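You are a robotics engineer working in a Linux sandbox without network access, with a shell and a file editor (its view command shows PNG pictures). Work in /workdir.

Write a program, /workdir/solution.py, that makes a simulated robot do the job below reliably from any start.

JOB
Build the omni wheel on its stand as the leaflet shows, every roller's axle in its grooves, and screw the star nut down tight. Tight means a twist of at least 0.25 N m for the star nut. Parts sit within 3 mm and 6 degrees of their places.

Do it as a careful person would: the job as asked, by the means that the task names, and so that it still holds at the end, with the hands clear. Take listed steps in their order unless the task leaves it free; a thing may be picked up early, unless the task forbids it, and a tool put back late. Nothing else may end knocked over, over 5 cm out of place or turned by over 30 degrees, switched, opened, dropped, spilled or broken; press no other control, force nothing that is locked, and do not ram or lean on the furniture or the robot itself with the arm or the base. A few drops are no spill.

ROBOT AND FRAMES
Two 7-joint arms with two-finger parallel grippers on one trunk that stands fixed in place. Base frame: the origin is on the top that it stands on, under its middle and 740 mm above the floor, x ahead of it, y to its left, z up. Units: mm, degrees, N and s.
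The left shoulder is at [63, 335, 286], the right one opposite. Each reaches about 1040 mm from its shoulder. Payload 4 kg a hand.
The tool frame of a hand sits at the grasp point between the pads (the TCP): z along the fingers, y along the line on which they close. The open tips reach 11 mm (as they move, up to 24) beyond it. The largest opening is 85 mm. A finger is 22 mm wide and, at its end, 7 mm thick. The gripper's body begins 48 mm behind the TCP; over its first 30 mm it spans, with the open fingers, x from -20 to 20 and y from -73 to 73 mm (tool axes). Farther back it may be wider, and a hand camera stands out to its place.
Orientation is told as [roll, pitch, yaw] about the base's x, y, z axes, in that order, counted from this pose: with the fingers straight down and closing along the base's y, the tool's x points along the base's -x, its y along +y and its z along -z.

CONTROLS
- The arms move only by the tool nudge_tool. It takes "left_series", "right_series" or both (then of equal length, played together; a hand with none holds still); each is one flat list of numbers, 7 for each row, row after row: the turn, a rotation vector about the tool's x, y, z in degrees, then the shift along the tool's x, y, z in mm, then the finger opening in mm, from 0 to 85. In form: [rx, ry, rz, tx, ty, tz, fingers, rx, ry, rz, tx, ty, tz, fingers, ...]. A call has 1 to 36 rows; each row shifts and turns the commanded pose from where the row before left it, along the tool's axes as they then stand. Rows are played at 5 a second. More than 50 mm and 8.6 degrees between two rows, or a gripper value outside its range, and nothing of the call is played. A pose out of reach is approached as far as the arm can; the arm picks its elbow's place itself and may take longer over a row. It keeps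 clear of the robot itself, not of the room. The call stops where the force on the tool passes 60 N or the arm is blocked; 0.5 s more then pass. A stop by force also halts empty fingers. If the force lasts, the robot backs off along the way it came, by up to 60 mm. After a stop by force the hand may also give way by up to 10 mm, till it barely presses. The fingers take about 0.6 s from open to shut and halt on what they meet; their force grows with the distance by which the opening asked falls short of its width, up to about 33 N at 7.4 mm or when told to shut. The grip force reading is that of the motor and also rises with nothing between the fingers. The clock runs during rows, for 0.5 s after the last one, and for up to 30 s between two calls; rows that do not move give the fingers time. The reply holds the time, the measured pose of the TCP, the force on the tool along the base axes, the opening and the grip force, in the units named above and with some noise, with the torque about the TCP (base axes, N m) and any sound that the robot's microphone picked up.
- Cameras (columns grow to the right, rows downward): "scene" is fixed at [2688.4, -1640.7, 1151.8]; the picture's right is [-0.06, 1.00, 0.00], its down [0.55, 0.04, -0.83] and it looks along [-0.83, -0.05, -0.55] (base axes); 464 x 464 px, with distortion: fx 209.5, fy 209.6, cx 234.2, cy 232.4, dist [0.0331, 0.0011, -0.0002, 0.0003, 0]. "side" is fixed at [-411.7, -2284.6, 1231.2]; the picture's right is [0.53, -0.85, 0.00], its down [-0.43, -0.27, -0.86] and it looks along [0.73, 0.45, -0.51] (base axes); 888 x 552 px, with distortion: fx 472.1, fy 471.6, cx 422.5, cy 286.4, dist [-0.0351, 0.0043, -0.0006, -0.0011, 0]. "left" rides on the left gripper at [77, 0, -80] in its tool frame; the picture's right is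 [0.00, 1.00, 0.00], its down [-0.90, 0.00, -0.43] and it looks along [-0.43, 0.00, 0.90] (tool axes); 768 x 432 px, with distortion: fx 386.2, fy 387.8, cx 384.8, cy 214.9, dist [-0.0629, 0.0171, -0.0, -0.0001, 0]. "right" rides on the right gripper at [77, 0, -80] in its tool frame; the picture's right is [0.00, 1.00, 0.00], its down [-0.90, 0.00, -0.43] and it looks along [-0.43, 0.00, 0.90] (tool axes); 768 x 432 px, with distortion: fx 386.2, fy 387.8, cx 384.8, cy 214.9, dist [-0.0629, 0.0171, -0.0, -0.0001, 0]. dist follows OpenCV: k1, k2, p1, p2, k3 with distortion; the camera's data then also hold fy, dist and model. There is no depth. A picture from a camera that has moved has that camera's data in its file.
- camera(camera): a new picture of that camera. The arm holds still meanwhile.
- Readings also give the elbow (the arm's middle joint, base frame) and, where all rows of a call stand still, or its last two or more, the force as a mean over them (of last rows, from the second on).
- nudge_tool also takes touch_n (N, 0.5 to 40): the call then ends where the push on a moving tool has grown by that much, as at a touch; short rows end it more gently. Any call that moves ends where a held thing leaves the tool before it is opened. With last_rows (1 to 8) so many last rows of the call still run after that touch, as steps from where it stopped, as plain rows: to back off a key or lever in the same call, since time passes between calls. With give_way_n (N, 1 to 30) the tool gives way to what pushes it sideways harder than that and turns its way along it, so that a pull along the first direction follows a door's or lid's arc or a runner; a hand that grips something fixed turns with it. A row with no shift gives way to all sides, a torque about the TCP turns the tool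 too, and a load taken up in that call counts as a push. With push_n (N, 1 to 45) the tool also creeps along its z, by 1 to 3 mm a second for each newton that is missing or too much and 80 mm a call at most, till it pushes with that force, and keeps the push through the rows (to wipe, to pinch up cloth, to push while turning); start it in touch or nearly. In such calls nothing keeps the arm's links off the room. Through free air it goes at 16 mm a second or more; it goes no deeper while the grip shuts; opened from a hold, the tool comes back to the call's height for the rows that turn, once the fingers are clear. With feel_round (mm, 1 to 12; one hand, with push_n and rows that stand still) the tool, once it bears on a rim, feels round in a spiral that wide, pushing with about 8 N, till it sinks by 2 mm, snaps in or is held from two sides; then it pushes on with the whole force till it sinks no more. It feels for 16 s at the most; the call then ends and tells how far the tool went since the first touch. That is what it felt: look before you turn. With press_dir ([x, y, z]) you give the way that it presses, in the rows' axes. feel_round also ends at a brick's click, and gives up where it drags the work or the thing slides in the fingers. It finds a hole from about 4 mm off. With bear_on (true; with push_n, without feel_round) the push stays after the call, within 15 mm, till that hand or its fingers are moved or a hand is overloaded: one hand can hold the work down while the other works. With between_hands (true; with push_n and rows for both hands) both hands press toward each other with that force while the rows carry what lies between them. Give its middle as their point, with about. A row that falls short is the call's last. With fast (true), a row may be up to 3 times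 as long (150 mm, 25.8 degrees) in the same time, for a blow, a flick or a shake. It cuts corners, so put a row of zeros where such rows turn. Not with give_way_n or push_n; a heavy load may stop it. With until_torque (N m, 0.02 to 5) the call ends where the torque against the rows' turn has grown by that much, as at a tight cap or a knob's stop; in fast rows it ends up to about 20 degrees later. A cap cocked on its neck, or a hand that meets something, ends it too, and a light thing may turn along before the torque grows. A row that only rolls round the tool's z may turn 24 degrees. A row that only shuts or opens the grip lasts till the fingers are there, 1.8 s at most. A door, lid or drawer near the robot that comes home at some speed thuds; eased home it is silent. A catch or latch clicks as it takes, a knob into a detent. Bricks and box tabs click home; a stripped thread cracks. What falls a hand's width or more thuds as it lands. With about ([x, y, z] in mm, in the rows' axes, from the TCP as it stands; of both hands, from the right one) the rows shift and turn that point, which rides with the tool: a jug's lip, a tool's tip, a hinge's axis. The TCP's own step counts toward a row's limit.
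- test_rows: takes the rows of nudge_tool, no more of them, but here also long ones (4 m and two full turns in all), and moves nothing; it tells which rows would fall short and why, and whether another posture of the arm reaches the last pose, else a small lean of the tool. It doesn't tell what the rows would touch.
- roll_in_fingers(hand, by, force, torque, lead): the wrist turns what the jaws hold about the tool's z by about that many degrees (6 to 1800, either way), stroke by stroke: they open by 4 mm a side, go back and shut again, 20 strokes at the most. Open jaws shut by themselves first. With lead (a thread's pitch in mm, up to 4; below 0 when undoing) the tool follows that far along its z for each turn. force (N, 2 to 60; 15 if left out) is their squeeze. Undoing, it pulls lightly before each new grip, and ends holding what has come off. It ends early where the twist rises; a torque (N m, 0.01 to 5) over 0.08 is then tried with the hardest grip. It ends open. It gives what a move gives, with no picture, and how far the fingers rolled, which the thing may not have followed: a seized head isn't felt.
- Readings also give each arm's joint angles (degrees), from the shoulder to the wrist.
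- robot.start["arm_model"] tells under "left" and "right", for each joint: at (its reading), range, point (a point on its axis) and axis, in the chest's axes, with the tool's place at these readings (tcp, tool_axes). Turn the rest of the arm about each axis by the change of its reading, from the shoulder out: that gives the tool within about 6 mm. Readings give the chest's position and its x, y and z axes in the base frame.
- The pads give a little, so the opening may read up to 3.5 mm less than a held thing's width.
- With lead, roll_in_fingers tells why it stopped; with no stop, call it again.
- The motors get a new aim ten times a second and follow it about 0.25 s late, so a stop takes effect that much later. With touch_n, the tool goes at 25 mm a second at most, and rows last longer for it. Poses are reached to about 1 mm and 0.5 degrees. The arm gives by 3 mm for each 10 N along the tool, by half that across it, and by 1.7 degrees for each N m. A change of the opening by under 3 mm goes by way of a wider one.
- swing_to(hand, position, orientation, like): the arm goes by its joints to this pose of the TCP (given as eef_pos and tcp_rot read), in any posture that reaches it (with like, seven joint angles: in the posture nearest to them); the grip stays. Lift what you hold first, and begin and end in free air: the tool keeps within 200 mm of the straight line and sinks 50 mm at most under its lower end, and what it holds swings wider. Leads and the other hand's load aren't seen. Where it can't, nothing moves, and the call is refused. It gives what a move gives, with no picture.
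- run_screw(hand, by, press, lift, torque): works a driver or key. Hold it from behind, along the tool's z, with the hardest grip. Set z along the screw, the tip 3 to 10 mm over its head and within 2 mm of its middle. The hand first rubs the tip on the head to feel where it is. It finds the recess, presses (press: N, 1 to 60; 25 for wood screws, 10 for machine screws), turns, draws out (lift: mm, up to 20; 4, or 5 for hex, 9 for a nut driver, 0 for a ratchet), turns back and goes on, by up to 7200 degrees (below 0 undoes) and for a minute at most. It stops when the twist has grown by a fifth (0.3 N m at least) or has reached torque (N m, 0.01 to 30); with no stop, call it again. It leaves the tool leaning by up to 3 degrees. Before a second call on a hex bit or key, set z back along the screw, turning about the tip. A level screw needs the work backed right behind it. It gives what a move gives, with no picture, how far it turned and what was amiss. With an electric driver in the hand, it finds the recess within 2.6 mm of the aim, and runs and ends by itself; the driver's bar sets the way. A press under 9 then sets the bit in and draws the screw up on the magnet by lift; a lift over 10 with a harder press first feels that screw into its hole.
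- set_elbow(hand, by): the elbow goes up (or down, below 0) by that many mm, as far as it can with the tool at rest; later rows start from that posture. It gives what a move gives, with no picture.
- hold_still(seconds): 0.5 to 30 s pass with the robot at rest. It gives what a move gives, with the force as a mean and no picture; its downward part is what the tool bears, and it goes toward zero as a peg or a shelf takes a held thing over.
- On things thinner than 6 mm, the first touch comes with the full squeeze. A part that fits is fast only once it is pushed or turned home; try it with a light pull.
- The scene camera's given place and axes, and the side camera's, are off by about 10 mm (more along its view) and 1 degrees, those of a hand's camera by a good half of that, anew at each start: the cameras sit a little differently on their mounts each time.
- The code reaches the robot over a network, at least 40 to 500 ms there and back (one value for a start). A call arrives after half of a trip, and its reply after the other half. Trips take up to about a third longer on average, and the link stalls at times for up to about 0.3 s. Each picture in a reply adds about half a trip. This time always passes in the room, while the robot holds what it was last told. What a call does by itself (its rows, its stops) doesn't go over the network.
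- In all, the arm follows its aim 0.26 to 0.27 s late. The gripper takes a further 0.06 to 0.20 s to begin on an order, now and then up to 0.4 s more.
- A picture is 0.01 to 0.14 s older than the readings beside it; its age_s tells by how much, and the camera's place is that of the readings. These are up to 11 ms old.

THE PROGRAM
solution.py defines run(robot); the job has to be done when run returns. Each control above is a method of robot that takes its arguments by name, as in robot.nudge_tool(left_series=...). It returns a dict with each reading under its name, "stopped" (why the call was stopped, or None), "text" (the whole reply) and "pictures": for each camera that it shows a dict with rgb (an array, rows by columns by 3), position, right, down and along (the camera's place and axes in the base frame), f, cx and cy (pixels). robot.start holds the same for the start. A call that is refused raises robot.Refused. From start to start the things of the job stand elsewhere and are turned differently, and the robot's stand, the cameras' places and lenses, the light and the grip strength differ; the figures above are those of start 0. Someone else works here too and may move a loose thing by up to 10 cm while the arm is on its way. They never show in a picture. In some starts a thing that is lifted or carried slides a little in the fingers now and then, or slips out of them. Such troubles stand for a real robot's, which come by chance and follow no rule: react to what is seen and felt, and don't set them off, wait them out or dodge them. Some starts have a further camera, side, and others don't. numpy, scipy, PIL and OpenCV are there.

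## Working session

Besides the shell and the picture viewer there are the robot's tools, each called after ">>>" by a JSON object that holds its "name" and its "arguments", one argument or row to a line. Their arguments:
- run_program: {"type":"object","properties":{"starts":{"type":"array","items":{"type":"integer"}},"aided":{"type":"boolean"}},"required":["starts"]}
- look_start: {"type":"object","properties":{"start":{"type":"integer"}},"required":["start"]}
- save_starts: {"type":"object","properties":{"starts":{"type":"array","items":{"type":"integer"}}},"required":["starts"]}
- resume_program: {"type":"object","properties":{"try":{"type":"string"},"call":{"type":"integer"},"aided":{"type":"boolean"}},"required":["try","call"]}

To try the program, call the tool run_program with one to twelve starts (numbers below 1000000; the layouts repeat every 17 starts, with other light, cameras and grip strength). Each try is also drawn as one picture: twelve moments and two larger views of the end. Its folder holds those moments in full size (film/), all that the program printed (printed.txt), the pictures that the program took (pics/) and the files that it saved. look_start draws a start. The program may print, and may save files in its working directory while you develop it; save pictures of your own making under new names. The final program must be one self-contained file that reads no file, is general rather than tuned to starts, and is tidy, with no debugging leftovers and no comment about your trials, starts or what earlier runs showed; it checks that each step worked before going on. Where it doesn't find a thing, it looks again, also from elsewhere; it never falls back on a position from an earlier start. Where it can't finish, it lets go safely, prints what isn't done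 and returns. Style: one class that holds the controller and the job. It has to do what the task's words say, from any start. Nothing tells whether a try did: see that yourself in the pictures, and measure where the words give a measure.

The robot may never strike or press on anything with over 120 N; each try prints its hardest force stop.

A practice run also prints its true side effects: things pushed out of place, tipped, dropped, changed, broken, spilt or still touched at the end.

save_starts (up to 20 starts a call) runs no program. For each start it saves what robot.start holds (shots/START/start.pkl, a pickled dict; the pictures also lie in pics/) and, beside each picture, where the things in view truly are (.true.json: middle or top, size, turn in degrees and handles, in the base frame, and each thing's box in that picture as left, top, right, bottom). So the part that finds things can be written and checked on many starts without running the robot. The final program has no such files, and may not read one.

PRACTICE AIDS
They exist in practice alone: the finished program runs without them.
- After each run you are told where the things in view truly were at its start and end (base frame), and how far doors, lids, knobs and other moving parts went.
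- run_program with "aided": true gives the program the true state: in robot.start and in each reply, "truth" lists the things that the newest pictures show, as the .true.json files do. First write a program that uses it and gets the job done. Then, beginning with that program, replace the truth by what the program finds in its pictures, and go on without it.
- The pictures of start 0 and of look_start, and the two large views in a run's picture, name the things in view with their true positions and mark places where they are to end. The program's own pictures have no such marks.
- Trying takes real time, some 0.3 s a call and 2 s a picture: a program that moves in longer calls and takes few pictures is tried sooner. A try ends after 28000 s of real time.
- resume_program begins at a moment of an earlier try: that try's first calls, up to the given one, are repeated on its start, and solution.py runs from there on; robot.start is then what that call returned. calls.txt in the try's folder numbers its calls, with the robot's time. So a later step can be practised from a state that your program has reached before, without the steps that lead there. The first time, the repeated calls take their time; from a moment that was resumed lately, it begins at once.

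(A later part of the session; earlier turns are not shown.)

```bash
cd /workdir && wc -l src/*.py dev/*.py *.py && cat src/a_vision.py
```

```text
   458 src/a_vision.py
   464 src/b_robot.py
    29 dev/ba.py
    49 dev/base.py
    31 dev/cam.py
     4 dev/e1.py
    18 dev/e2.py
    15 dev/kin.py
    74 dev/measure.py
    81 dev/measure2.py
    14 dev/o1.py
     7 dev/o2.py
    20 dev/t1.py
    16 dev/t2.py
     7 dev/t3.py
    64 dev/tail.py
   101 dev/vis.py
    18 lg.py
    10 mk.py
    12 mos.py
    10 mosaic0.py
    29 ov.py
    12 show_true.py
    20 sm.py
  1007 solution.py
  2570 total
"""Builds the omni wheel on its stand with the right arm and its hand camera.

Parts are located by fitting their edges to pictures. Poses are 4 x 4 matrices in the base
frame; lengths are in mm and angles in degrees.
"""
from types import SimpleNamespace as Record

import cv2
import numpy as np

UP = np.array([0.0, 0.0, 1.0])


# ---------------------------------------------------------------- geometry

def rot(vector):
    return cv2.Rodrigues(np.radians(np.asarray(vector, float)))[0]


def rot_vector(matrix):
    return np.degrees(cv2.Rodrigues(np.ascontiguousarray(matrix[:3, :3]))[0].ravel())


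def frame(position=(0, 0, 0), rotation=np.eye(3)):
    pose = np.eye(4)
    pose[:3, :3], pose[:3, 3] = rotation, position
    return pose


def turned(x=0.0, y=0.0, z=0.0):
    return frame(rotation=rot([x, y, z]))


def nudged(step):
    return frame(step[:3], rot(step[3:6]))


def raised(pose, height):
    return frame(UP * height) @ pose


def inv(pose):
    return frame(-pose[:3, :3].T @ pose[:3, 3], pose[:3, :3].T)


def put(pose, points):
    return points @ pose[:3, :3].T + pose[:3, 3]


def norm(vectors):
    return np.linalg.norm(vectors, axis=-1)


def unit(vectors):
    return vectors / (norm(vectors)[..., None] + 1e-12)


def wrap(angle, period=360.0):
    return (angle + period / 2) % period - period / 2


def heading(vector):
    return np.degrees(np.arctan2(vector[1], vector[0]))


def angle_between(a, b):
    return np.degrees(np.arccos(np.clip(unit(a) @ unit(b), -1, 1)))


def tilt(pose):
    return angle_between(pose[:3, 2], UP)


def gap(a, b):
    """Distance and angle between two poses."""
    return norm(a[:3, 3] - b[:3, 3]), norm(rot_vector(inv(a) @ b))


def levelled(pose):
    return frame(pose[:3, 3], rot([0, 0, heading(pose[:3, 1]) - 90]))


# ---------------------------------------------------------------- shapes of the parts

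def ring(radius, count=72):
    angles = np.linspace(0, 2 * np.pi, count, endpoint=False)
    return np.c_[np.cos(angles), np.sin(angles)] * np.reshape(radius, (-1, 1))


def square(half):
    return np.array([[1, 1], [-1, 1], [-1, -1], [1, -1]]) * float(half)


def plate_outline(turn, grooves):
    """Four roller pockets, the first facing `turn`, with or without the axle grooves."""
    side = [(29.2, 11.7), (32.6, 23.35)]
    if grooves:
        side += [(42.0, 23.35), (42.0, 32.0), (50.35, 32.0), (50.35, 23.35)]
    side = np.array(side)
    arc = np.radians(np.linspace(22.5, 67.5, 13))
    quarter = np.vstack([side[::-1] * [1, -1], [[28.1, 0]], side,
                         np.c_[np.cos(arc), np.sin(arc)] * 60.95])
    return np.vstack([quarter @ rot([0, 0, turn + 90 * k])[:2, :2].T for k in range(4)])


def prism_edges(outline, low, high, faces=("top", "bottom", "walls"), spacing=2.5):
    """Edge samples as rows of point, tangent, two face normals and a flag for smooth edges."""
    sides = np.roll(outline, -1, axis=0) - outline
    along = np.c_[unit(sides), np.zeros(len(sides))]
    out = np.cross(along, UP)
    rows = []

    def shares(length):
        count = max(1, round(length / spacing))
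        return (np.arange(count) + 0.5) / count

    for i, corner in enumerate(outline):
        for face, z, normal in (("top", high, UP), ("bottom", low, -UP)):
            if face in faces:
                rows += [[*(corner + s * sides[i]), z, *along[i], *out[i], *normal, 0]
                         for s in shares(norm(sides[i]))]
        if "walls" in faces and np.cross(along[i - 1], along[i])[2] > 1e-6:
            smooth = along[i - 1] @ along[i] > 0.85
            rows += [[*corner, low + s * (high - low), *UP, *out[i - 1], *out[i], smooth]
                     for s in shares(high - low)]
    return np.array(rows, float).reshape(-1, 13)


def layered(layers):
    """Tells which points lie in a stack of layers, each (low, high, outline, holes...)."""
    cell = 0.25
    half = max(abs(layer[2]).max() for layer in layers) + 1
    size = int(2 * half / cell) + 2
    levels = sorted({z for layer in layers for z in layer[:2]})
    filled = np.zeros((len(levels) + 1, size, size), bool)
    for low, high, *outlines in layers:
        polygons = [np.round((o + half) / cell * 16).astype(np.int32) for o in outlines]
        mask = cv2.fillPoly(np.zeros((size, size), np.uint8), polygons, 1, shift=4)
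        filled[levels.index(low) + 1:levels.index(high) + 1] |= mask > 0

    def inside(points):
        ij = np.clip(np.round((points[..., :2] + half) / cell).astype(int), 0, size - 1)
        return filled[np.searchsorted(levels, points[..., 2]), ij[..., 1], ij[..., 0]]
    return inside


def shape(name, edges, inside, outline, level, **more):
    """A part's edges and volume; `outline` is what it looks like from above, at `level`."""
    edges = np.vstack(edges)
    return Record(name=name, points=edges[:, :3], tangents=edges[:, 3:6], face_a=edges[:, 6:9],
                  face_b=edges[:, 9:12], smooth=edges[:, 12] > 0, inside=inside, level=level,
                  outline=prism_edges(outline, 0, 0, ("top",), 1.0), **more)


def plate_shape(name, colour, height, decks):
    """A plate made of decks (low, high, outline, grooved outline or None) round the square hole."""
    hole = square(6.3)[::-1]
    edges, layers = [prism_edges(hole, 0, height, ("top",))], []
    for low, high, outline, grooved in decks:
        if grooved is None:
            edges.append(prism_edges(outline, low, high))
            layers.append((low, high, outline, hole))
        else:
            edges += [prism_edges(grooved, low, high, ("top",)),
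                      prism_edges(outline, low, high, ("bottom", "walls"))]
            layers += [(low, high - 7, outline, hole), (high - 7, high, grooved, hole)]
    _, level, outline, grooved = [deck for deck in decks if abs(deck[2]).max() > 50][-1]
    return shape(name, edges, layered(layers), outline if grooved is None else grooved, level,
                 colour=colour, period=90, core=24, radius=61, height=height)


def stand_shape():
    layers = [(0, 14, square(69.9)), (14, 35.6, ring(15.6)), (35.6, 41.1, ring(24.95)),
              (41.1, 116.2, square(6)), (116.2, 137.5, ring(3.6, 24))]
    faces = [("top", "walls"), ("walls",), ("top", "bottom", "walls"), ("walls",), ("top", "walls")]
    edges = [prism_edges(outline, low, high, f) for (low, high, outline), f in zip(layers, faces)]
    return shape("stand", edges, layered(layers), square(70), 14,
                 colour="grey", period=90, core=60, radius=99, height=14)


def nut_shape():
    angles = np.linspace(0, 2 * np.pi, 96, endpoint=False)
    star, hole = ring(19.3 + 2.94 * np.cos(6 * angles), 96), ring(4.6, 24)[::-1]
    edges = [prism_edges(star, 6, 18.7), prism_edges(hole, 0, 18.7, ("top",))]
    return shape("star nut", edges, layered([(6, 18.7, star, hole)]), star, 17,
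                 colour="black", period=60, core=14, radius=23, height=19)


def roller_shape():
    """A barrel on an axle along y, with its origin in the middle."""
    def girth(y):
        return np.where(abs(y) <= 21.7, 16.3 - 4.0 * (y / 21.7) ** 2, 3.0)

    def inside(points):
        return (abs(points[..., 1]) < 31) & (norm(points[..., ::2]) < girth(points[..., 1]))

    def round_at(angles, y):
        return np.c_[np.cos(angles), np.full(len(angles), y), np.sin(angles)]

    angles, half_step = np.linspace(0, 2 * np.pi, 72, endpoint=False), np.pi / 72
    stub = np.linspace(23.5, 29.5, 5)
    edges = []
    for y in np.r_[np.linspace(-20, 20, 27), stub, -stub]:
        slope = (girth(y + 0.5) - girth(y - 0.5))
        edges.append(np.c_[round_at(angles, y / girth(y)) * girth(y),
                           unit(round_at(angles, 0) * slope + [0, 1, 0]),
                           unit(round_at(angles - half_step, -slope)),
                           unit(round_at(angles + half_step, -slope)), np.ones(72)])
    for end in (-1, 1):
        edges.append(np.c_[round_at(angles, 0) * girth(21.7) + [0, 21.7 * end, 0],
                           round_at(angles + np.pi / 2, 0), unit(round_at(angles, 0.37 * end)),
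                           np.tile([0, end, 0, 1], (72, 1))][::2])
    ys = np.linspace(-21.7, 21.7, 9)
    outline = np.vstack([np.c_[girth(ys), ys], np.c_[-girth(ys), -ys]])
    return shape("roller", edges, inside, outline, 0,
                 colour="black", period=180, core=12, radius=32, height=16)


STAND, NUT, ROLLER = stand_shape(), nut_shape(), roller_shape()
BOTTOM = plate_shape("orange plate", "orange", 18,
                     [(0, 17.9, plate_outline(0, False), plate_outline(0, True))])
MIDDLE = plate_shape("white plate", "white", 36,
                     [(0, 14.45, plate_outline(0, False), None),
                      (14.45, 35.95, plate_outline(45, False), plate_outline(45, True))])
TOP = plate_shape("yellow plate", "yellow", 23.45,
                  [(0, 11.45, plate_outline(45, False), None), (11.45, 23.45, ring(18.95), None)])


def finger_reach(opening):
    """How far the finger tips stand beyond the TCP; they swing forward as they close."""
    return np.sqrt(57.5 ** 2 - (opening / 2 - 5.7) ** 2) - 33.2


def finger_boxes(opening):
    """Both fingers with their links, as (low corner, high corner) in the tool frame."""
    tip, half = finger_reach(opening), opening / 2
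    boxes = [((-11, half, tip - 38), (11, half + 8, tip)),
             ((-11, half, tip - 38), (11, half + 14, tip - 18)),
             ((-19, half - 4, -80), (19, min(half + 34, 73), tip - 36))]
    boxes += [((low[0], -high[1], low[2]), (high[0], -low[1], high[2])) for low, high in boxes]
    return np.array(boxes, float)


# ---------------------------------------------------------------- pictures

def make_view(picture, hand, opening):
    u, _, vt = np.linalg.svd(np.array([picture[k] for k in ("right", "down", "along")]).T)
    image = cv2.GaussianBlur(np.asarray(picture["rgb"], np.float32)[..., :3], (0, 0), 0.7)
    return Record(image=image, pose=frame(picture["position"], u @ vt), hand=hand, opening=opening,
                  focal=np.array([picture["f"], picture.get("fy", picture["f"])]),
                  centre=np.array([picture["cx"], picture["cy"]]),
                  lens=np.array(picture.get("dist", np.zeros(5)), float), field=None)


def project(view, points):
    """Pixels of points given in the camera's frame."""
    depth = np.maximum(points[..., 2], 1.0)
    x, y = np.clip(points[..., 0] / depth, -1.8, 1.8), np.clip(points[..., 1] / depth, -1.8, 1.8)
    k1, k2, p1, p2, k3 = view.lens
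    r2 = x * x + y * y
    gain = 1 + r2 * (k1 + r2 * (k2 + r2 * k3))
    return np.stack([x * gain + 2 * p1 * x * y + p2 * (r2 + 2 * x * x),
                     y * gain + p1 * (r2 + 2 * y * y) + 2 * p2 * x * y], -1) * view.focal + view.centre


def in_sight(view, camera, points, margin):
    """Which points are inside the picture and not behind a finger grown by `margin`."""
    pixels = project(view, put(inv(camera), points))
    clear = np.all((pixels > 5) & (pixels < np.array(view.image.shape[1::-1]) - 6), axis=-1)
    eye = (inv(view.hand) @ camera)[:3, 3]
    rays = put(inv(view.hand), points) - eye + 1e-9
    for low, high in finger_boxes(view.opening):
        a, b = (low - margin - eye) / rays, (high + margin - eye) / rays
        enter, leave = np.minimum(a, b).max(-1), np.maximum(a, b).min(-1)
        clear &= ~((enter < leave) & (enter < 1) & (leave > 0))
    return clear


def visible_edges(part, pose, view, camera, others):
    """Indices of the edge samples that should show; `others` are (part, pose) that may hide them."""
    sight = unit((inv(pose) @ camera)[:3, 3] - part.points)
    a, b = (sight * part.face_a).sum(1), (sight * part.face_b).sum(1)
    index = np.flatnonzero(np.where(part.smooth, a * b < 0, np.maximum(a, b) > 0.1))
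    index = index[in_sight(view, camera, put(pose, part.points[index]), 1.5)]
    start = part.points[index] + 0.5 * unit(part.face_a[index] + part.face_b[index])
    steps = np.r_[np.arange(0.5, 12, 0.8), np.arange(12, 170, 2.5)]
    rays = start[:, None] + sight[index][:, None] * steps[:, None]
    hidden = part.inside(rays).any(1)
    for other, other_pose in others:
        hidden |= other.inside(put(inv(other_pose) @ pose, rays)).any(1)
    return index[~hidden]


def direction_field(image, contrast, blur):
    """Doubled-angle unit vectors across the edges of a picture; faint edges count for less."""
    dx = cv2.Sobel(image, cv2.CV_32F, 1, 0, scale=0.125)
    dy = cv2.Sobel(image, cv2.CV_32F, 0, 1, scale=0.125)
    xx, yy, xy = (dx * dx).sum(2), (dy * dy).sum(2), (dx * dy).sum(2)
    strength = xx + yy
    scale = strength + contrast ** 2 + 0.15 * cv2.dilate(strength, np.ones((5, 5), np.uint8))
    return cv2.GaussianBlur(np.dstack([(xx - yy) / scale, 2 * xy / scale]), (0, 0), blur)


def doubled(normals):
    return np.c_[normals[:, 0] ** 2 - normals[:, 1] ** 2, 2 * normals[:, 0] * normals[:, 1]]


def best_shift(view, pixels, normals, reach):
    """The shift in the picture that lays the most samples on edges of their direction."""
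    if view.field is None:
        view.field = direction_field(view.image, 4.0, 1.5)
    span = np.arange(-reach, reach + 1, 2)
    shifts = np.stack(np.meshgrid(span, span), -1).reshape(-1, 2)
    some = slice(None, None, len(pixels) // 300 + 1)
    at = np.clip(np.round(pixels[some][None] + shifts[:, None]).astype(int),
                 0, np.array(view.image.shape[1::-1]) - 1)
    score = (view.field[at[..., 1], at[..., 0]] * doubled(normals[some])).sum(2).mean(1)
    return shifts[np.argmax(score - 0.05 * norm(shifts) / reach)]


def match_edges(part, index, in_camera, view, reach, slack=0):
    """Looks across each sample for an edge within `reach` pixels, after a shift of up to `slack`."""
    points = part.points[index]
    pixels = project(view, put(in_camera, points))
    along = unit(project(view, put(in_camera, points + 0.1 * part.tangents[index])) - pixels)
    normals = along[:, ::-1] * [-1, 1]
    if slack:
        pixels = pixels + best_shift(view, pixels, normals, slack)
    offsets = np.arange(-reach - 1.5, reach + 1.51, 0.5)
    profile = 0
    for aside in (-1.5, 0, 1.5):
        at = (pixels + aside * along)[:, None] + offsets[:, None] * normals[:, None]
        profile = profile + cv2.remap(view.image, at.astype(np.float32), None, cv2.INTER_CUBIC,
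                                      borderMode=cv2.BORDER_REPLICATE) / 3
    slope = norm(profile[:, 4:] - profile[:, :-4]) / 2
    offsets, middle = offsets[3:-3], slope[:, 1:-1]
    peaks = (middle >= slope[:, :-2]) & (middle > slope[:, 2:]) & (middle > 2.0)
    score = peaks * np.sqrt(middle) / (1 + (offsets / (0.6 * reach)) ** 2)
    rows, best = np.arange(len(index)), score.argmax(1)
    before, peak, after = (slope[rows, best + k] for k in range(3))
    offset = offsets[best] + 0.25 * (before - after) / np.minimum(before - 2 * peak + after, -1e-6)
    found = score[rows, best] > 0
    return Record(points=points[found], normals=normals[found],
                  pixels=(pixels + offset[:, None] * normals)[found],
                  weights=np.minimum(peak[found] / 12, 1))


def fit(part, guess, spread, views, mount, others=(), slack=0, reach=8, mount_spread=None):
    """Fits a part's pose to the edges in the views, and with `mount_spread` the camera mount too.

    `spread` says how far the guess may be off along and about the part's axes. The result's
    support is the share of the expected edges that the worst view shows in their place.
    """
    free = 6 if mount_spread is None else 12
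    stiffness = 1 / np.r_[spread, np.ones(6) if mount_spread is None else mount_spread][:free] ** 2
    state = np.zeros(12)

    def placed(view, values):
        return inv(view.pose @ mount @ nudged(values[6:])) @ guess @ nudged(values)

    def misfit(view, edges, values):
        pixels = project(view, put(placed(view, values), edges.points))
        return ((pixels - edges.pixels) * edges.normals).sum(1)

    for width in np.round(np.geomspace(reach, 2.5, 7) * 2) / 2:
        matches = []
        for view in views:
            camera = view.pose @ mount @ nudged(state[6:])
            index = visible_edges(part, guess @ nudged(state), view, camera, others)
            if len(index) < 15:
                return Record(pose=guess, mount=mount, support=0.0)
            edges = match_edges(part, index, placed(view, state), view, width, slack)
            matches.append((view, edges, len(index)))
        for round_ in range(3):
            matrix, vector = np.diag(stiffness), -stiffness * state[:free]
            for view, edges, count in matches:
                errors = misfit(view, edges, state)
                slopes = np.stack([misfit(view, edges, state + step) - errors
                                   for step in np.eye(12)[:free] * 1e-3], 1) * 1e3
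                soft = width / 4 + (slack if round_ == 0 else 0)
                weights = edges.weights / (1 + (errors / soft) ** 2) * min(1, 100 / count) * 8 / width
                matrix += slopes.T @ (slopes * weights[:, None])
                vector -= slopes.T @ (weights * errors)
            state[:free] += np.linalg.solve(matrix, vector)
        slack = 0
    support = min((abs(misfit(view, edges, state)) < 1.0).sum() / count
                  for view, edges, count in matches)
    return Record(pose=guess @ nudged(state), mount=mount @ nudged(state[6:]), support=support)


def plan_image(view, camera, area, level, cell):
    """The picture as seen from straight above at one height, and which of its pixels count."""
    x, y = np.meshgrid(np.arange(*area[0], cell), np.arange(*area[1], cell))
    points = np.dstack([x, y, np.full(x.shape, level)]).astype(float)
    blur = 0.4 * cell * view.focal[0] / max(camera[2, 3] - level, 60)
    pixels = project(view, put(inv(camera), points)).astype(np.float32)
    image = cv2.remap(cv2.GaussianBlur(view.image, (0, 0), blur), pixels, None, cv2.INTER_LINEAR,
                      borderMode=cv2.BORDER_REPLICATE)
    seen = in_sight(view, camera, points[::4, ::4], 2.0).repeat(4, 0).repeat(4, 1)
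    return image, seen[:x.shape[0], :x.shape[1]], points


def bench_colour(view, area):
    """The bench top's colour, taken from the greyest pixels of a wide view."""
    image, seen, _ = plan_image(view, view.pose, area, 0, 4)
    pixels = image[seen] + 1
    greyness = pixels.min(1) / pixels.max(1)
    return np.median(pixels[greyness >= np.median(greyness)], axis=0)


def has_colour(image, colour, bench):
    """Pixels of a part's colour, judged against the colour of the grey bench top."""
    red, green, blue = np.moveaxis((image + 1) / bench, -1, 0)
    most, least = np.maximum(np.maximum(red, green), blue), np.minimum(np.minimum(red, green), blue)
    return {"orange": (red > 1.6 * green) & (red > 2 * blue),
            "yellow": (green > 1.6 * blue) & (red < 1.65 * green) & (red > green),
            "white": (least > 0.75) & (least > 0.75 * most),
            "grey": (most < 0.85) & (least > 0.7 * most),
            "black": (most < 0.55) & (blue < 1.35 * red + 0.02) & (red < 1.5 * blue + 0.02)}[colour]


def colour_share(part, pose, view, camera, bench):
    """How much of the middle of a part at `pose` shows the part's colour."""
    flat = np.vstack([ring(part.core * share, 24) for share in (0.5, 0.7, 0.9)])
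    points = put(pose, np.c_[flat, np.full(len(flat), part.level)])
    points = points[in_sight(view, camera, points, 1.0)]
    columns, rows = np.round(project(view, put(inv(camera), points))).astype(int).T
    return has_colour(view.image[rows, columns], part.colour, bench).sum() / max(len(points), 20)


def spot(part, view, camera, area, base, bench, count):
    """Likely poses, best first, of a part that lies about level with its origin at height `base`."""
    cell = 2 if part.radius > 40 else 1
    image, seen, points = plan_image(view, camera, area, base + part.level, cell)
    coloured = (has_colour(image, part.colour, bench) & seen).astype(np.float32)
    coloured = cv2.blur(coloured, (int(1.6 * part.core / cell),) * 2) > 0.55
    if not coloured.any():
        return []
    half = int(part.radius / cell) + 2
    crop = tuple(slice(max(i.min() - half, 0), i.max() + half) for i in np.nonzero(coloured))
    field = (direction_field(image, 3.0, 1.0) * seen[..., None])[crop]
    best, best_turn = np.full(field.shape[:2], -1.0), np.zeros(field.shape[:2])
    for turn in np.arange(0, part.period, min(6, 240 / part.radius)):
        spin = rot([0, 0, turn])
        at = np.round(part.outline[:, :3] @ spin.T / cell).astype(int) + half
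        kernel = np.zeros((2 * half + 1, 2 * half + 1, 2), np.float32)
        np.add.at(kernel, (at[:, 1], at[:, 0]), doubled(part.outline[:, 6:9] @ spin.T) / len(at))
        score = sum(cv2.filter2D(field[..., k], -1, kernel[..., k], borderType=cv2.BORDER_CONSTANT)
                    for k in range(2))
        best_turn[score > best] = turn
        best = np.maximum(best, score)
    best[~coloured[crop]] = -1
    poses = []
    while len(poses) < count and best.max() > 0.12:
        at = np.unravel_index(best.argmax(), best.shape)
        poses.append(frame([*points[crop][at][:2], base], rot([0, 0, best_turn[at]])))
        cv2.circle(best, (int(at[1]), int(at[0])), 2 * min(part.core, 20) // cell, -1, -1)
    return poses
```

```bash
cd /workdir && cat src/b_robot.py
```

```text
# ---------------------------------------------------------------- the hand

FINGERS_DOWN = np.diag([1.0, -1.0, -1.0])
HAND_BOXES = np.array([((-20, -73, -78), (20, 73, -48)), ((-60, -45, -125), (45, 45, -78)),
                       ((-45, -45, -310), (45, 45, -125)), ((45, -45, -110), (100, 45, -68))], float)


def hand_axes(azimuth, lean):
    """The tool's axes with its camera side towards `azimuth` and its fingers leaning that way."""
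    return rot([0, 0, azimuth]) @ rot([0, -lean, 0]) @ FINGERS_DOWN


def euler_angles(pose):
    """Roll, pitch and yaw of a tool, as the robot tells them."""
    axes = pose[:3, :3] * [-1, 1, -1]
    return [float(heading(axes[2, :0:-1])), float(-np.degrees(np.arcsin(axes[2, 0]))),
            float(heading(axes[:, 0]))]


def backed(pose, distance):
    return pose @ frame([0, 0, -distance])


def route(start, goal):
    """Poses on the straight way to a goal, no more than a row apart."""
    shift, turn = goal[:3, 3] - start[:3, 3], rot_vector(inv(start) @ goal)
    count = int(max(norm(shift) / 42, norm(turn) / 8)) + 1
    return [frame(start[:3, 3] + share * shift, start[:3, :3] @ rot(share * turn))
            for share in np.arange(1, count + 1) / count]


def hand_points(opening, margin):
    """Points spread through the hand grown by `margin`, closest together in the fingers."""
    clouds = []
    for boxes, spacing in ((finger_boxes(opening), 6), (HAND_BOXES, 11)):
        for low, high in boxes:
            axes = [np.linspace(a - margin, b + margin, int((b - a) / spacing) + 2)
                    for a, b in zip(low, high)]
            clouds.append(np.stack(np.meshgrid(*axes), -1).reshape(-1, 3))
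    return np.vstack(clouds)


# Per part: the width between the pads, the opening to come with, the heights between which the
# pads may lie, and the azimuths and leans of the hand to choose from.
GRIPS = {
    BOTTOM.name: Record(width=58, opening=74, low=3, high=18, azimuths=range(0, 360, 90),
                        leans=(30, 35, 40)),
    MIDDLE.name: Record(width=58, opening=74, low=19, high=36, azimuths=range(45, 360, 90),
                        leans=(0, 10, 20, 30, 40)),
    TOP.name: Record(width=38, opening=56, low=13.5, high=23.5, azimuths=range(0, 360, 30),
                     leans=(0, 15, 25, 35, 40, 45, 50)),
    NUT.name: Record(width=39.6, opening=58, low=5, high=19, azimuths=range(0, 360, 60),
                     leans=(0, 15, 25, 35, 40, 45, 50)),
    ROLLER.name: Record(width=62, opening=76, azimuths=(0, 180), leans=(0, 10, 20, 30, 40, 45, 50)),
}


def grip_pose(part, azimuth, lean):
    """The tool's pose in the frame of the part that it grips."""
    grip, axes, slope = GRIPS[part.name], hand_axes(azimuth, lean), np.radians(lean)
    if part is ROLLER:
        tips = 5 * axes[:, 2]
    else:
        tips = rot([0, 0, azimuth]) @ [(grip.high - grip.low) * np.tan(slope) / 2, 0,
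                                       grip.low + 11 * np.sin(slope)]
    return frame(tips - finger_reach(grip.width) * axes[:, 2], axes)


# ---------------------------------------------------------------- the job

WORK_AREA = ((100, 1080), (-440, 80))
SURVEY = ((560, -200), (760, -200), (270, -210))
TRAVEL_HEIGHT = 225
STAND_OFF = 85
COLLAR_TOP, POST_TOP, STUD_TOP = 41.1, 117.8, 138.0
AXLE_RADIUS, AXLE_DEPTH = 46.2, 4.2


class Unfinished(Exception):
    """A step of the job could not be done."""


class WheelBuilder:
    def __init__(self, robot):
        self.robot, self.reading = robot, robot.start
        self.opening = {"left": 85.0, "right": 85.0}
        arm = robot.start["arm_model"]["right"]
        shoulder, elbow, wrist = np.array(arm["point"])[[1, 3, 5]]
        self.shoulder = shoulder + robot.start["chest position"]
        self.links = norm(np.array([elbow - shoulder, wrist - elbow, arm["tcp"] - wrist]))
        self.camera_on_hand = inv(self.hand()) @ make_view(robot.start["pictures"]["right"], None, 0).pose
        self.mount = np.eye(4)
        self.bench = self.stand = self.held = None
        self.loose, self.built = [], []

    # ------------------------------------------------------------ moving

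    def hand(self, side="right"):
        roll, pitch, yaw = self.reading[f"{side}_tcp_rot"]
        axes = rot([0, 0, yaw]) @ rot([0, pitch, 0]) @ rot([roll, 0, 0]) @ np.diag([-1.0, 1.0, -1.0])
        return frame(self.reading[f"{side}_eef_pos"], axes)

    def width(self):
        return self.reading["right_grip_width"]

    def posture(self, pose):
        """The right arm's joint angles at a pose, with the elbow up, and how far it is stretched."""
        upper, fore, hand = self.links
        line = pose[:3, 3] - hand * pose[:3, 2] - self.shoulder
        stretch, across = norm(line), unit(np.cross(UP, line))
        along = min((stretch ** 2 + upper ** 2 - fore ** 2) / (2 * stretch), upper)
        elbow = along * unit(line) + np.sqrt(upper ** 2 - along ** 2) * np.cross(unit(line), across)
        forearm = unit(line - elbow)
        hinge = np.cross(forearm, pose[:3, 2])
        joints = [heading(line), heading([elbow @ UP, np.cross(UP, elbow) @ across]), 0.0,
                  angle_between(elbow, forearm),
                  heading([hinge @ across, np.cross(hinge, across) @ forearm]),
                  angle_between(forearm, pose[:3, 2]),
                  heading([-hinge @ pose[:3, 1], hinge @ pose[:3, 0]])]
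        return np.array(joints), stretch

    def strain(self, pose):
        """Grows as a pose nears the limits of the arm or the leaflet's side of the bench."""
        joints, stretch = self.posture(pose)
        twist, bend, roll = abs(joints[4:])
        body = put(pose, np.array([[100, 0, -80], [0, 0, -280]]))
        excess = [(stretch - 690) / 2, (290 - stretch) / 2, 22 - bend, bend - 103, (twist - 65) / 4,
                  (roll - 150) / 6, *(body[:, 1] + 20 - 0.36 * body[:, 2]) / 6]
        return (np.maximum(excess, 0) ** 2).sum()

    def play(self, path, rest=0, side="right", **options):
        """Plays one row for each pose and then `rest` still ones; tells whether nothing stopped it."""
        poses = [self.hand(side), *path]
        poses += poses[-1:] * rest
        steps = [inv(a) @ b for a, b in zip(poses, poses[1:])]
        rows = [[*rot_vector(step).round(4), *step[:3, 3].round(4), self.opening[side]] for step in steps]
        for first in range(0, len(rows), 36):
            series = np.ravel(rows[first:first + 36]).tolist()
            self.reading = self.robot.nudge_tool(**{f"{side}_series": series}, **options)
            if self.reading["stopped"] or "out of reach" in self.reading["text"]:
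                return False
        return True

    def move(self, goal, rest=2, **options):
        return self.play(route(self.hand(), goal), rest, **options)

    def feel(self, goal, force):
        """Creeps towards a pose; tells whether it got there without a touch of that force."""
        return self.move(goal, rest=0, touch_n=force)

    def swing(self, goal, joints, side="right"):
        self.reading = self.robot.swing_to(hand=side, position=goal[:3, 3].tolist(),
                                           orientation=euler_angles(goal),
                                           like=np.clip(joints, -170, 170).tolist())

    def travel(self, goal):
        """Goes to a pose in free air, crossing above everything on the bench."""
        distance, angle = gap(self.hand(), goal)
        if distance > 40 or angle > 20:
            start, above = (raised(pose, max(TRAVEL_HEIGHT - pose[2, 3], 0)) for pose in (self.hand(), goal))
            if start[2, 3] > self.hand()[2, 3] + 10:
                self.move(start, rest=0)
            self.swing(above, self.posture(above)[0])
        if not self.move(goal, rest=3):
            raise Unfinished("the arm did not get to its place")

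    def settle(self, goal, tolerance, tries=12):
        """Aims anew until the hand is within `tolerance` along and about the goal's axes."""
        for attempt in range(tries):
            error = inv(self.hand()) @ goal
            error = np.r_[error[:3, 3], rot_vector(error)]
            if np.all(abs(error) < np.array(tolerance) * (1 + attempt / 15)):
                return True
            self.move(self.hand() @ nudged(error * np.where(abs(error) > 2, 0.9, 0.5)), rest=1)
        return False

    def set_fingers(self, opening):
        self.opening["right"] = float(opening)
        self.play([], rest=3)

    def park_left_arm(self):
        """Takes the left hand over the leaflet, its elbow upright and so clear of the wall."""
        start, mirror = self.hand("left"), np.diag([1.0, -1.0, 1.0, 1.0])
        self.play(route(start, raised(start, max(335 - start[2, 3], 0))), side="left")
        aside = frame([480, 250, 380], hand_axes(170, 0))
        self.swing(aside, self.posture(mirror @ aside @ mirror)[0], "left")

    # ------------------------------------------------------------ looking

    def look(self):
        view = make_view(self.robot.camera(camera="right")["pictures"]["right"], None, self.width())
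        view.hand = view.pose @ inv(self.camera_on_hand)
        return view

    def gaze(self, point, azimuth, lean, distance):
        """The hand's pose that has `point` in the middle of the picture."""
        pose = frame(rotation=hand_axes(azimuth, lean))
        return frame(point - put(pose @ self.camera_on_hand, UP * distance)) @ pose

    def look_down_at(self, x, y, height=440):
        """A wide view from whichever side is easiest on the arm."""
        poses = [(self.gaze(np.array([x, y, 0]), azimuth, lean, height), abs(azimuth) / 30 + abs(lean - 25) / 5)
                 for azimuth in (0, 90, -90) for lean in (5, 15, 25, 35, 45)]
        self.travel(min(poses, key=lambda entry: self.strain(entry[0]) + entry[1])[0])
        return self.look()

    def obstacles(self, but=None):
        things = [(STAND, self.stand)] if self.stand is not None else []
        return things + [(item.part, item.pose) for item in self.built + self.loose if item is not but]

    def refit(self, part, guess, view, spread, but=None, slack=12):
        """Fits a part near `guess`; the result is None unless edges and colour bear it out."""
        if part is ROLLER:
            spread = [*spread[:4], 0.01, spread[5]]
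        others = [(other, pose) for other, pose in self.obstacles(but)
                  if other is not part or gap(pose, guess)[0] > 25]
        others = [(other, pose) for other, pose in others if norm(pose[:2, 3] - guess[:2, 3]) < 150]
        result = fit(part, guess, spread, [view], self.mount, others, slack, 8 if slack else 4)
        if part.colour == "black" and colour_share(part, result.pose, view, view.pose @ self.mount,
                                                   self.bench) < 0.7:
            return None
        return result if result.support > 0.6 else None

    def sightings(self, part, view, area=WORK_AREA):
        """Fits of the parts of one kind that a view shows, best first."""
        base, count = {ROLLER.name: (26, 12), STAND.name: (0, 2)}.get(part.name, (5, 3))
        guesses = spot(part, view, view.pose @ self.mount, area, base, self.bench, count)
        spread = [5, 5, 8, 1, 1, 5] if part is ROLLER else [5, 5, 8, 4, 4, 5]
        fits = [self.refit(part, guess, view, spread, slack=0) for guess in guesses]
        return sorted(filter(None, fits), key=lambda result: -result.support)

    def note(self, part, view, area=WORK_AREA):
        """Adds the parts of one kind in a view to those known to lie loose."""
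        for result in self.sightings(part, view, area):
            distance = norm(result.pose[:3, 3] - view.pose[:3, 3])
            worth = result.support - distance / 1000
            centre = put(result.pose, UP * part.level / 2)
            if any(other is not part and other is not STAND and other is not ROLLER
                   and norm(centre[:2] - pose[:2, 3]) < other.radius
                   for other, pose in self.obstacles()) and part.colour == "black":
                continue
            rivals = [item for item in self.loose if item.part is part
                      and (part is not ROLLER or gap(item.pose, result.pose)[0] < 30)]
            if all(worth > item.worth for item in rivals):
                self.loose = [item for item in self.loose if all(item is not r for r in rivals)]
                self.loose.append(Record(part=part, pose=result.pose, worth=worth, tried=[]))

    def calibrate(self, part, pose, views, stations, others=()):
        """Fits a part and the camera's true place on the hand to views from several sides."""
        result = Record(pose=pose, mount=self.mount)
        for azimuth, lean, distance in stations:
            self.travel(self.gaze(put(result.pose, UP * 30), azimuth, lean, distance))
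            views = views + [self.look()]
            for slack in (30, 4):
                result = fit(part, result.pose, [6, 6, 1, 0.3, 0.3, 3], views, result.mount, others, slack,
                             mount_spread=[3, 3, 5, 0.5, 0.5, 0.5])
        return result

    def find_stand(self):
        """Finds the stand with a camera whose place on the hand is at first known only roughly."""
        for x, y in SURVEY * 2:
            view = self.look_down_at(x, y)
            if self.bench is None:
                self.bench = bench_colour(view, WORK_AREA)
            mounts = [frame(UP * forward) for forward in range(-24, 25, 8)]
            fits = [fit(STAND, guess, [5, 5, 2, 0.5, 0.5, 4], [view], mount, reach=5) for mount in mounts
                    for guess in spot(STAND, view, view.pose @ mount, WORK_AREA, 0, self.bench, 1)]
            best = max(fits, key=lambda result: result.support, default=None)
            if best is not None and best.support > 0.5:
                self.mount = best.mount
                result = self.calibrate(STAND, best.pose, [view], ((0, 0, 300), (-100, 0, 280), (110, 20, 280)))
                if result.support > 0.6:
                    self.stand, self.mount = result.pose, result.mount
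                    return
        raise Unfinished("the stand was not found")

    def survey(self, parts):
        for x, y in SURVEY:
            view = self.look_down_at(x, y)
            for part in parts:
                self.note(part, view)

    # ------------------------------------------------------------ picking up

    def crowding(self, poses, opening, but=None):
        """Grows as the hand at any of these poses comes near the bench or a known part."""
        cost = 0.0
        for margin, weight in ((0.5, 200), (4, 8)):
            points = np.vstack([put(pose, hand_points(opening, margin)) for pose in poses])
            points = points[points[:, 2] < STUD_TOP]
            cost += weight * (points[:, 2] < 0).any()
            for part, pose in self.obstacles(but):
                near = points[norm(points[:, :2] - pose[:2, 3]) < part.radius + 5]
                cost += weight * part.inside(put(inv(pose), near)).any()
        return cost

    def plan_place(self, part, seat, grip):
        """Of the turns that the part's symmetry allows, the cost and seat easiest for the hand."""
        seats = [seat @ turned(z=turn) for turn in range(0, 360, part.period)]
        costs = [self.strain(s @ grip) + self.strain(raised(s, STUD_TOP + 15 - s[2, 3]) @ grip)
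                 for s in seats]
        return min(costs), seats[int(np.argmin(costs))]

    def plan_grip(self, item, seat):
        """The cost and the grip that suit best both where a part lies and where it goes."""
        part, style, plans = item.part, GRIPS[item.part.name], []
        for azimuth in style.azimuths:
            for lean in style.leans:
                grip = grip_pose(part, azimuth, lean)
                grasp = item.pose @ grip
                cost = lean / 4 + self.strain(grasp) + self.strain(backed(grasp, STAND_OFF))
                cost += 40 * sum(gap(grasp, tried)[1] < 20 for tried in item.tried)
                if seat is not None:
                    cost += self.plan_place(part, seat, grip)[0]
                plans.append((cost, grip))
        plans = sorted(plans, key=lambda plan: plan[0])[:14]
        plans = [(cost + self.crowding([backed(item.pose @ grip, d) for d in (0, 20)], style.opening, item),
                  grip) for cost, grip in plans]
        return min(plans, key=lambda plan: plan[0])

    def fetch(self, part, seat=None):
        """Picks up a part of this kind, wherever it lies by now."""
        for _ in range(10):
            if not any(item.part is part for item in self.loose):
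                self.survey([part])
            plans = [(*self.plan_grip(item, seat), item) for item in self.loose if item.part is part]
            if not plans:
                continue
            _, grip, item = min(plans, key=lambda plan: plan[0])
            self.opening["right"] = GRIPS[part.name].opening
            self.travel(backed(item.pose @ grip, STAND_OFF))
            view = self.look()
            result = self.refit(part, item.pose, view, [6, 6, 6, 5, 5, 6], item, slack=20)
            if result is None:
                self.loose = [other for other in self.loose if other is not item]
                self.note(part, view)
                continue
            moved, item.pose = gap(result.pose, item.pose), result.pose
            if moved[0] < 12 and moved[1] < 10 and self.grasp(item, grip):
                return
        raise Unfinished(f"the {part.name} could not be picked up")

    def grasp(self, item, grip):
        """Takes hold of a part from the stand-off and lifts it; tells whether it is in the hand."""
        part, grasp = item.part, item.pose @ grip
        item.tried.append(grasp)
        self.move(backed(grasp, 35), rest=1)
        reached = self.feel(backed(grasp, 2), 6)
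        if reached:
            self.settle(grasp, [1.0, 1.5, 0.8, 1.5, 1.5, 1.5], tries=5)
            self.set_fingers(0)
        if not reached or abs(self.width() + 1 - GRIPS[part.name].width) > 4:
            self.set_fingers(GRIPS[part.name].opening)
            self.move(backed(grasp, STAND_OFF))
            return False
        held = inv(self.hand()) @ item.pose
        if part is ROLLER:
            held = frame(held[:3, 3] * [1, 0, 1], FINGERS_DOWN)
        self.held = Record(part=part, pose=held)
        self.loose = [other for other in self.loose if other is not item]
        lifted = raised(grasp, 20)
        self.play([raised(grasp, 5), lifted, *route(lifted, raised(backed(grasp, STAND_OFF), 20))], 2)
        return self.check_hold(self.look())

    def check_hold(self, view):
        """Measures anew how the held part sits in the fingers; tells whether it is still there."""
        part = self.held.part
        spread = [3, 0.5, 3, 1, 1, 1] if part is ROLLER else [3, 3, 3, 4, 4, 4]
        result = self.refit(part, view.hand @ self.held.pose, view, spread)
        if result is None or abs(self.width() + 1 - GRIPS[part.name].width) > 4:
            return False
        self.held.pose = inv(view.hand) @ result.pose
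        return True

    def let_go(self, opening, distance=STAND_OFF):
        """Opens the fingers and draws the hand back; returns the pose in which the part was left."""
        pose, self.held = self.hand() @ self.held.pose, None
        self.set_fingers(opening)
        self.move(backed(self.hand(), distance), rest=3)
        return pose

    # ------------------------------------------------------------ the steps

    def next_seat(self):
        """Where the next plate or the nut belongs, on top of what is built."""
        plates = [item for item in self.built if item.part is not ROLLER]
        if not plates:
            return raised(self.stand, COLLAR_TOP)
        top = plates[-1]
        turn = wrap(heading(top.pose[:3, 0]) - heading(self.stand[:3, 0]), 90)
        return self.stand @ frame([0, 0, COLLAR_TOP + sum(item.part.height for item in plates)],
                                  rot([0, 0, turn]))

    def add_plate(self, part):
        seat = self.next_seat()
        self.fetch(part, seat)
        _, seat = self.plan_place(part, seat, inv(self.held.pose))
        square_on = seat @ turned(z=wrap(heading(self.stand[:3, 0]) - heading(seat[:3, 0]), 90))

        def hand_for(pose, height):
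            return raised(pose, height - pose[2, 3]) @ inv(self.held.pose)

        self.travel(hand_for(square_on, STUD_TOP + 15))
        self.check_hold(self.look())
        fine = [0.6, 0.6, 0.8, 0.6, 0.6, 0.6]
        self.settle(hand_for(square_on, STUD_TOP + 5), [1, 1, 2, 1, 1, 1])
        self.feel(hand_for(square_on, POST_TOP + 3), 6)
        self.settle(hand_for(square_on, POST_TOP + 2), fine)
        self.look()
        self.feel(hand_for(square_on, POST_TOP - 10), 8)
        self.look()
        self.feel(hand_for(seat, seat[2, 3] + 13), 12)
        self.look()
        self.feel(hand_for(seat, seat[2, 3] - 3), 8)
        self.look()
        self.let_go(GRIPS[part.name].opening)
        result = self.refit(part, seat, self.look(), [1, 1, 4, 2, 2, 3])
        self.built.append(Record(part=part, pose=result.pose))

    def add_roller(self, plate, turn):
        self.fetch(ROLLER)
        level = frame([*self.stand[:2, 3], self.next_seat()[2, 3]], levelled(plate.pose)[:3, :3])
        seat = level @ turned(z=turn) @ frame([AXLE_RADIUS, 0, -AXLE_DEPTH])
        self.travel(raised(seat, 55) @ inv(self.held.pose))
        view = self.look()
        self.check_hold(view)
        result = self.refit(plate.part, plate.pose, view, [1, 1, 1, 0.5, 0.5, 3], plate)
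        plate.pose = result.pose
        level = frame([*plate.pose[:2, 3], self.next_seat()[2, 3]], levelled(plate.pose)[:3, :3])
        seat = level @ turned(z=turn) @ frame([AXLE_RADIUS, 0, -AXLE_DEPTH])
        goal = seat @ inv(self.held.pose)
        goal = raised(goal, level[2, 3] + 2 + finger_reach(62) - goal[2, 3])
        self.settle(raised(goal, 14), [1, 0.8, 2, 1, 1, 1])
        self.feel(goal, 5)
        self.settle(goal, [0.9, 0.45, 1, 1, 1, 0.8])
        self.look()
        self.let_go(70, 70)
        result = self.refit(ROLLER, seat, self.look(), [3, 3, 5, 5, 5, 5])
        self.built.append(Record(part=ROLLER, pose=seat if result is None else result.pose))

    def add_rollers(self, first_turn):
        plate = self.built[-1]
        for turn in range(first_turn, 360, 90):
            self.add_roller(plate, turn)

    def build(self):
        self.park_left_arm()
        self.find_stand()
        self.survey([BOTTOM, MIDDLE, TOP, NUT, ROLLER])
        self.add_plate(BOTTOM)
        plate = self.built[-1]
        result = self.calibrate(BOTTOM, plate.pose, [], ((110, 25, 200), (20, 0, 210), (-90, 0, 210), (150, 0, 210)),
                                [(STAND, self.stand)])
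        plate.pose, self.mount = result.pose, result.mount
        self.add_rollers(0)
        self.add_plate(MIDDLE)
        self.add_rollers(45)
        self.add_plate(TOP)


def run(robot):
    WheelBuilder(robot).build()
```

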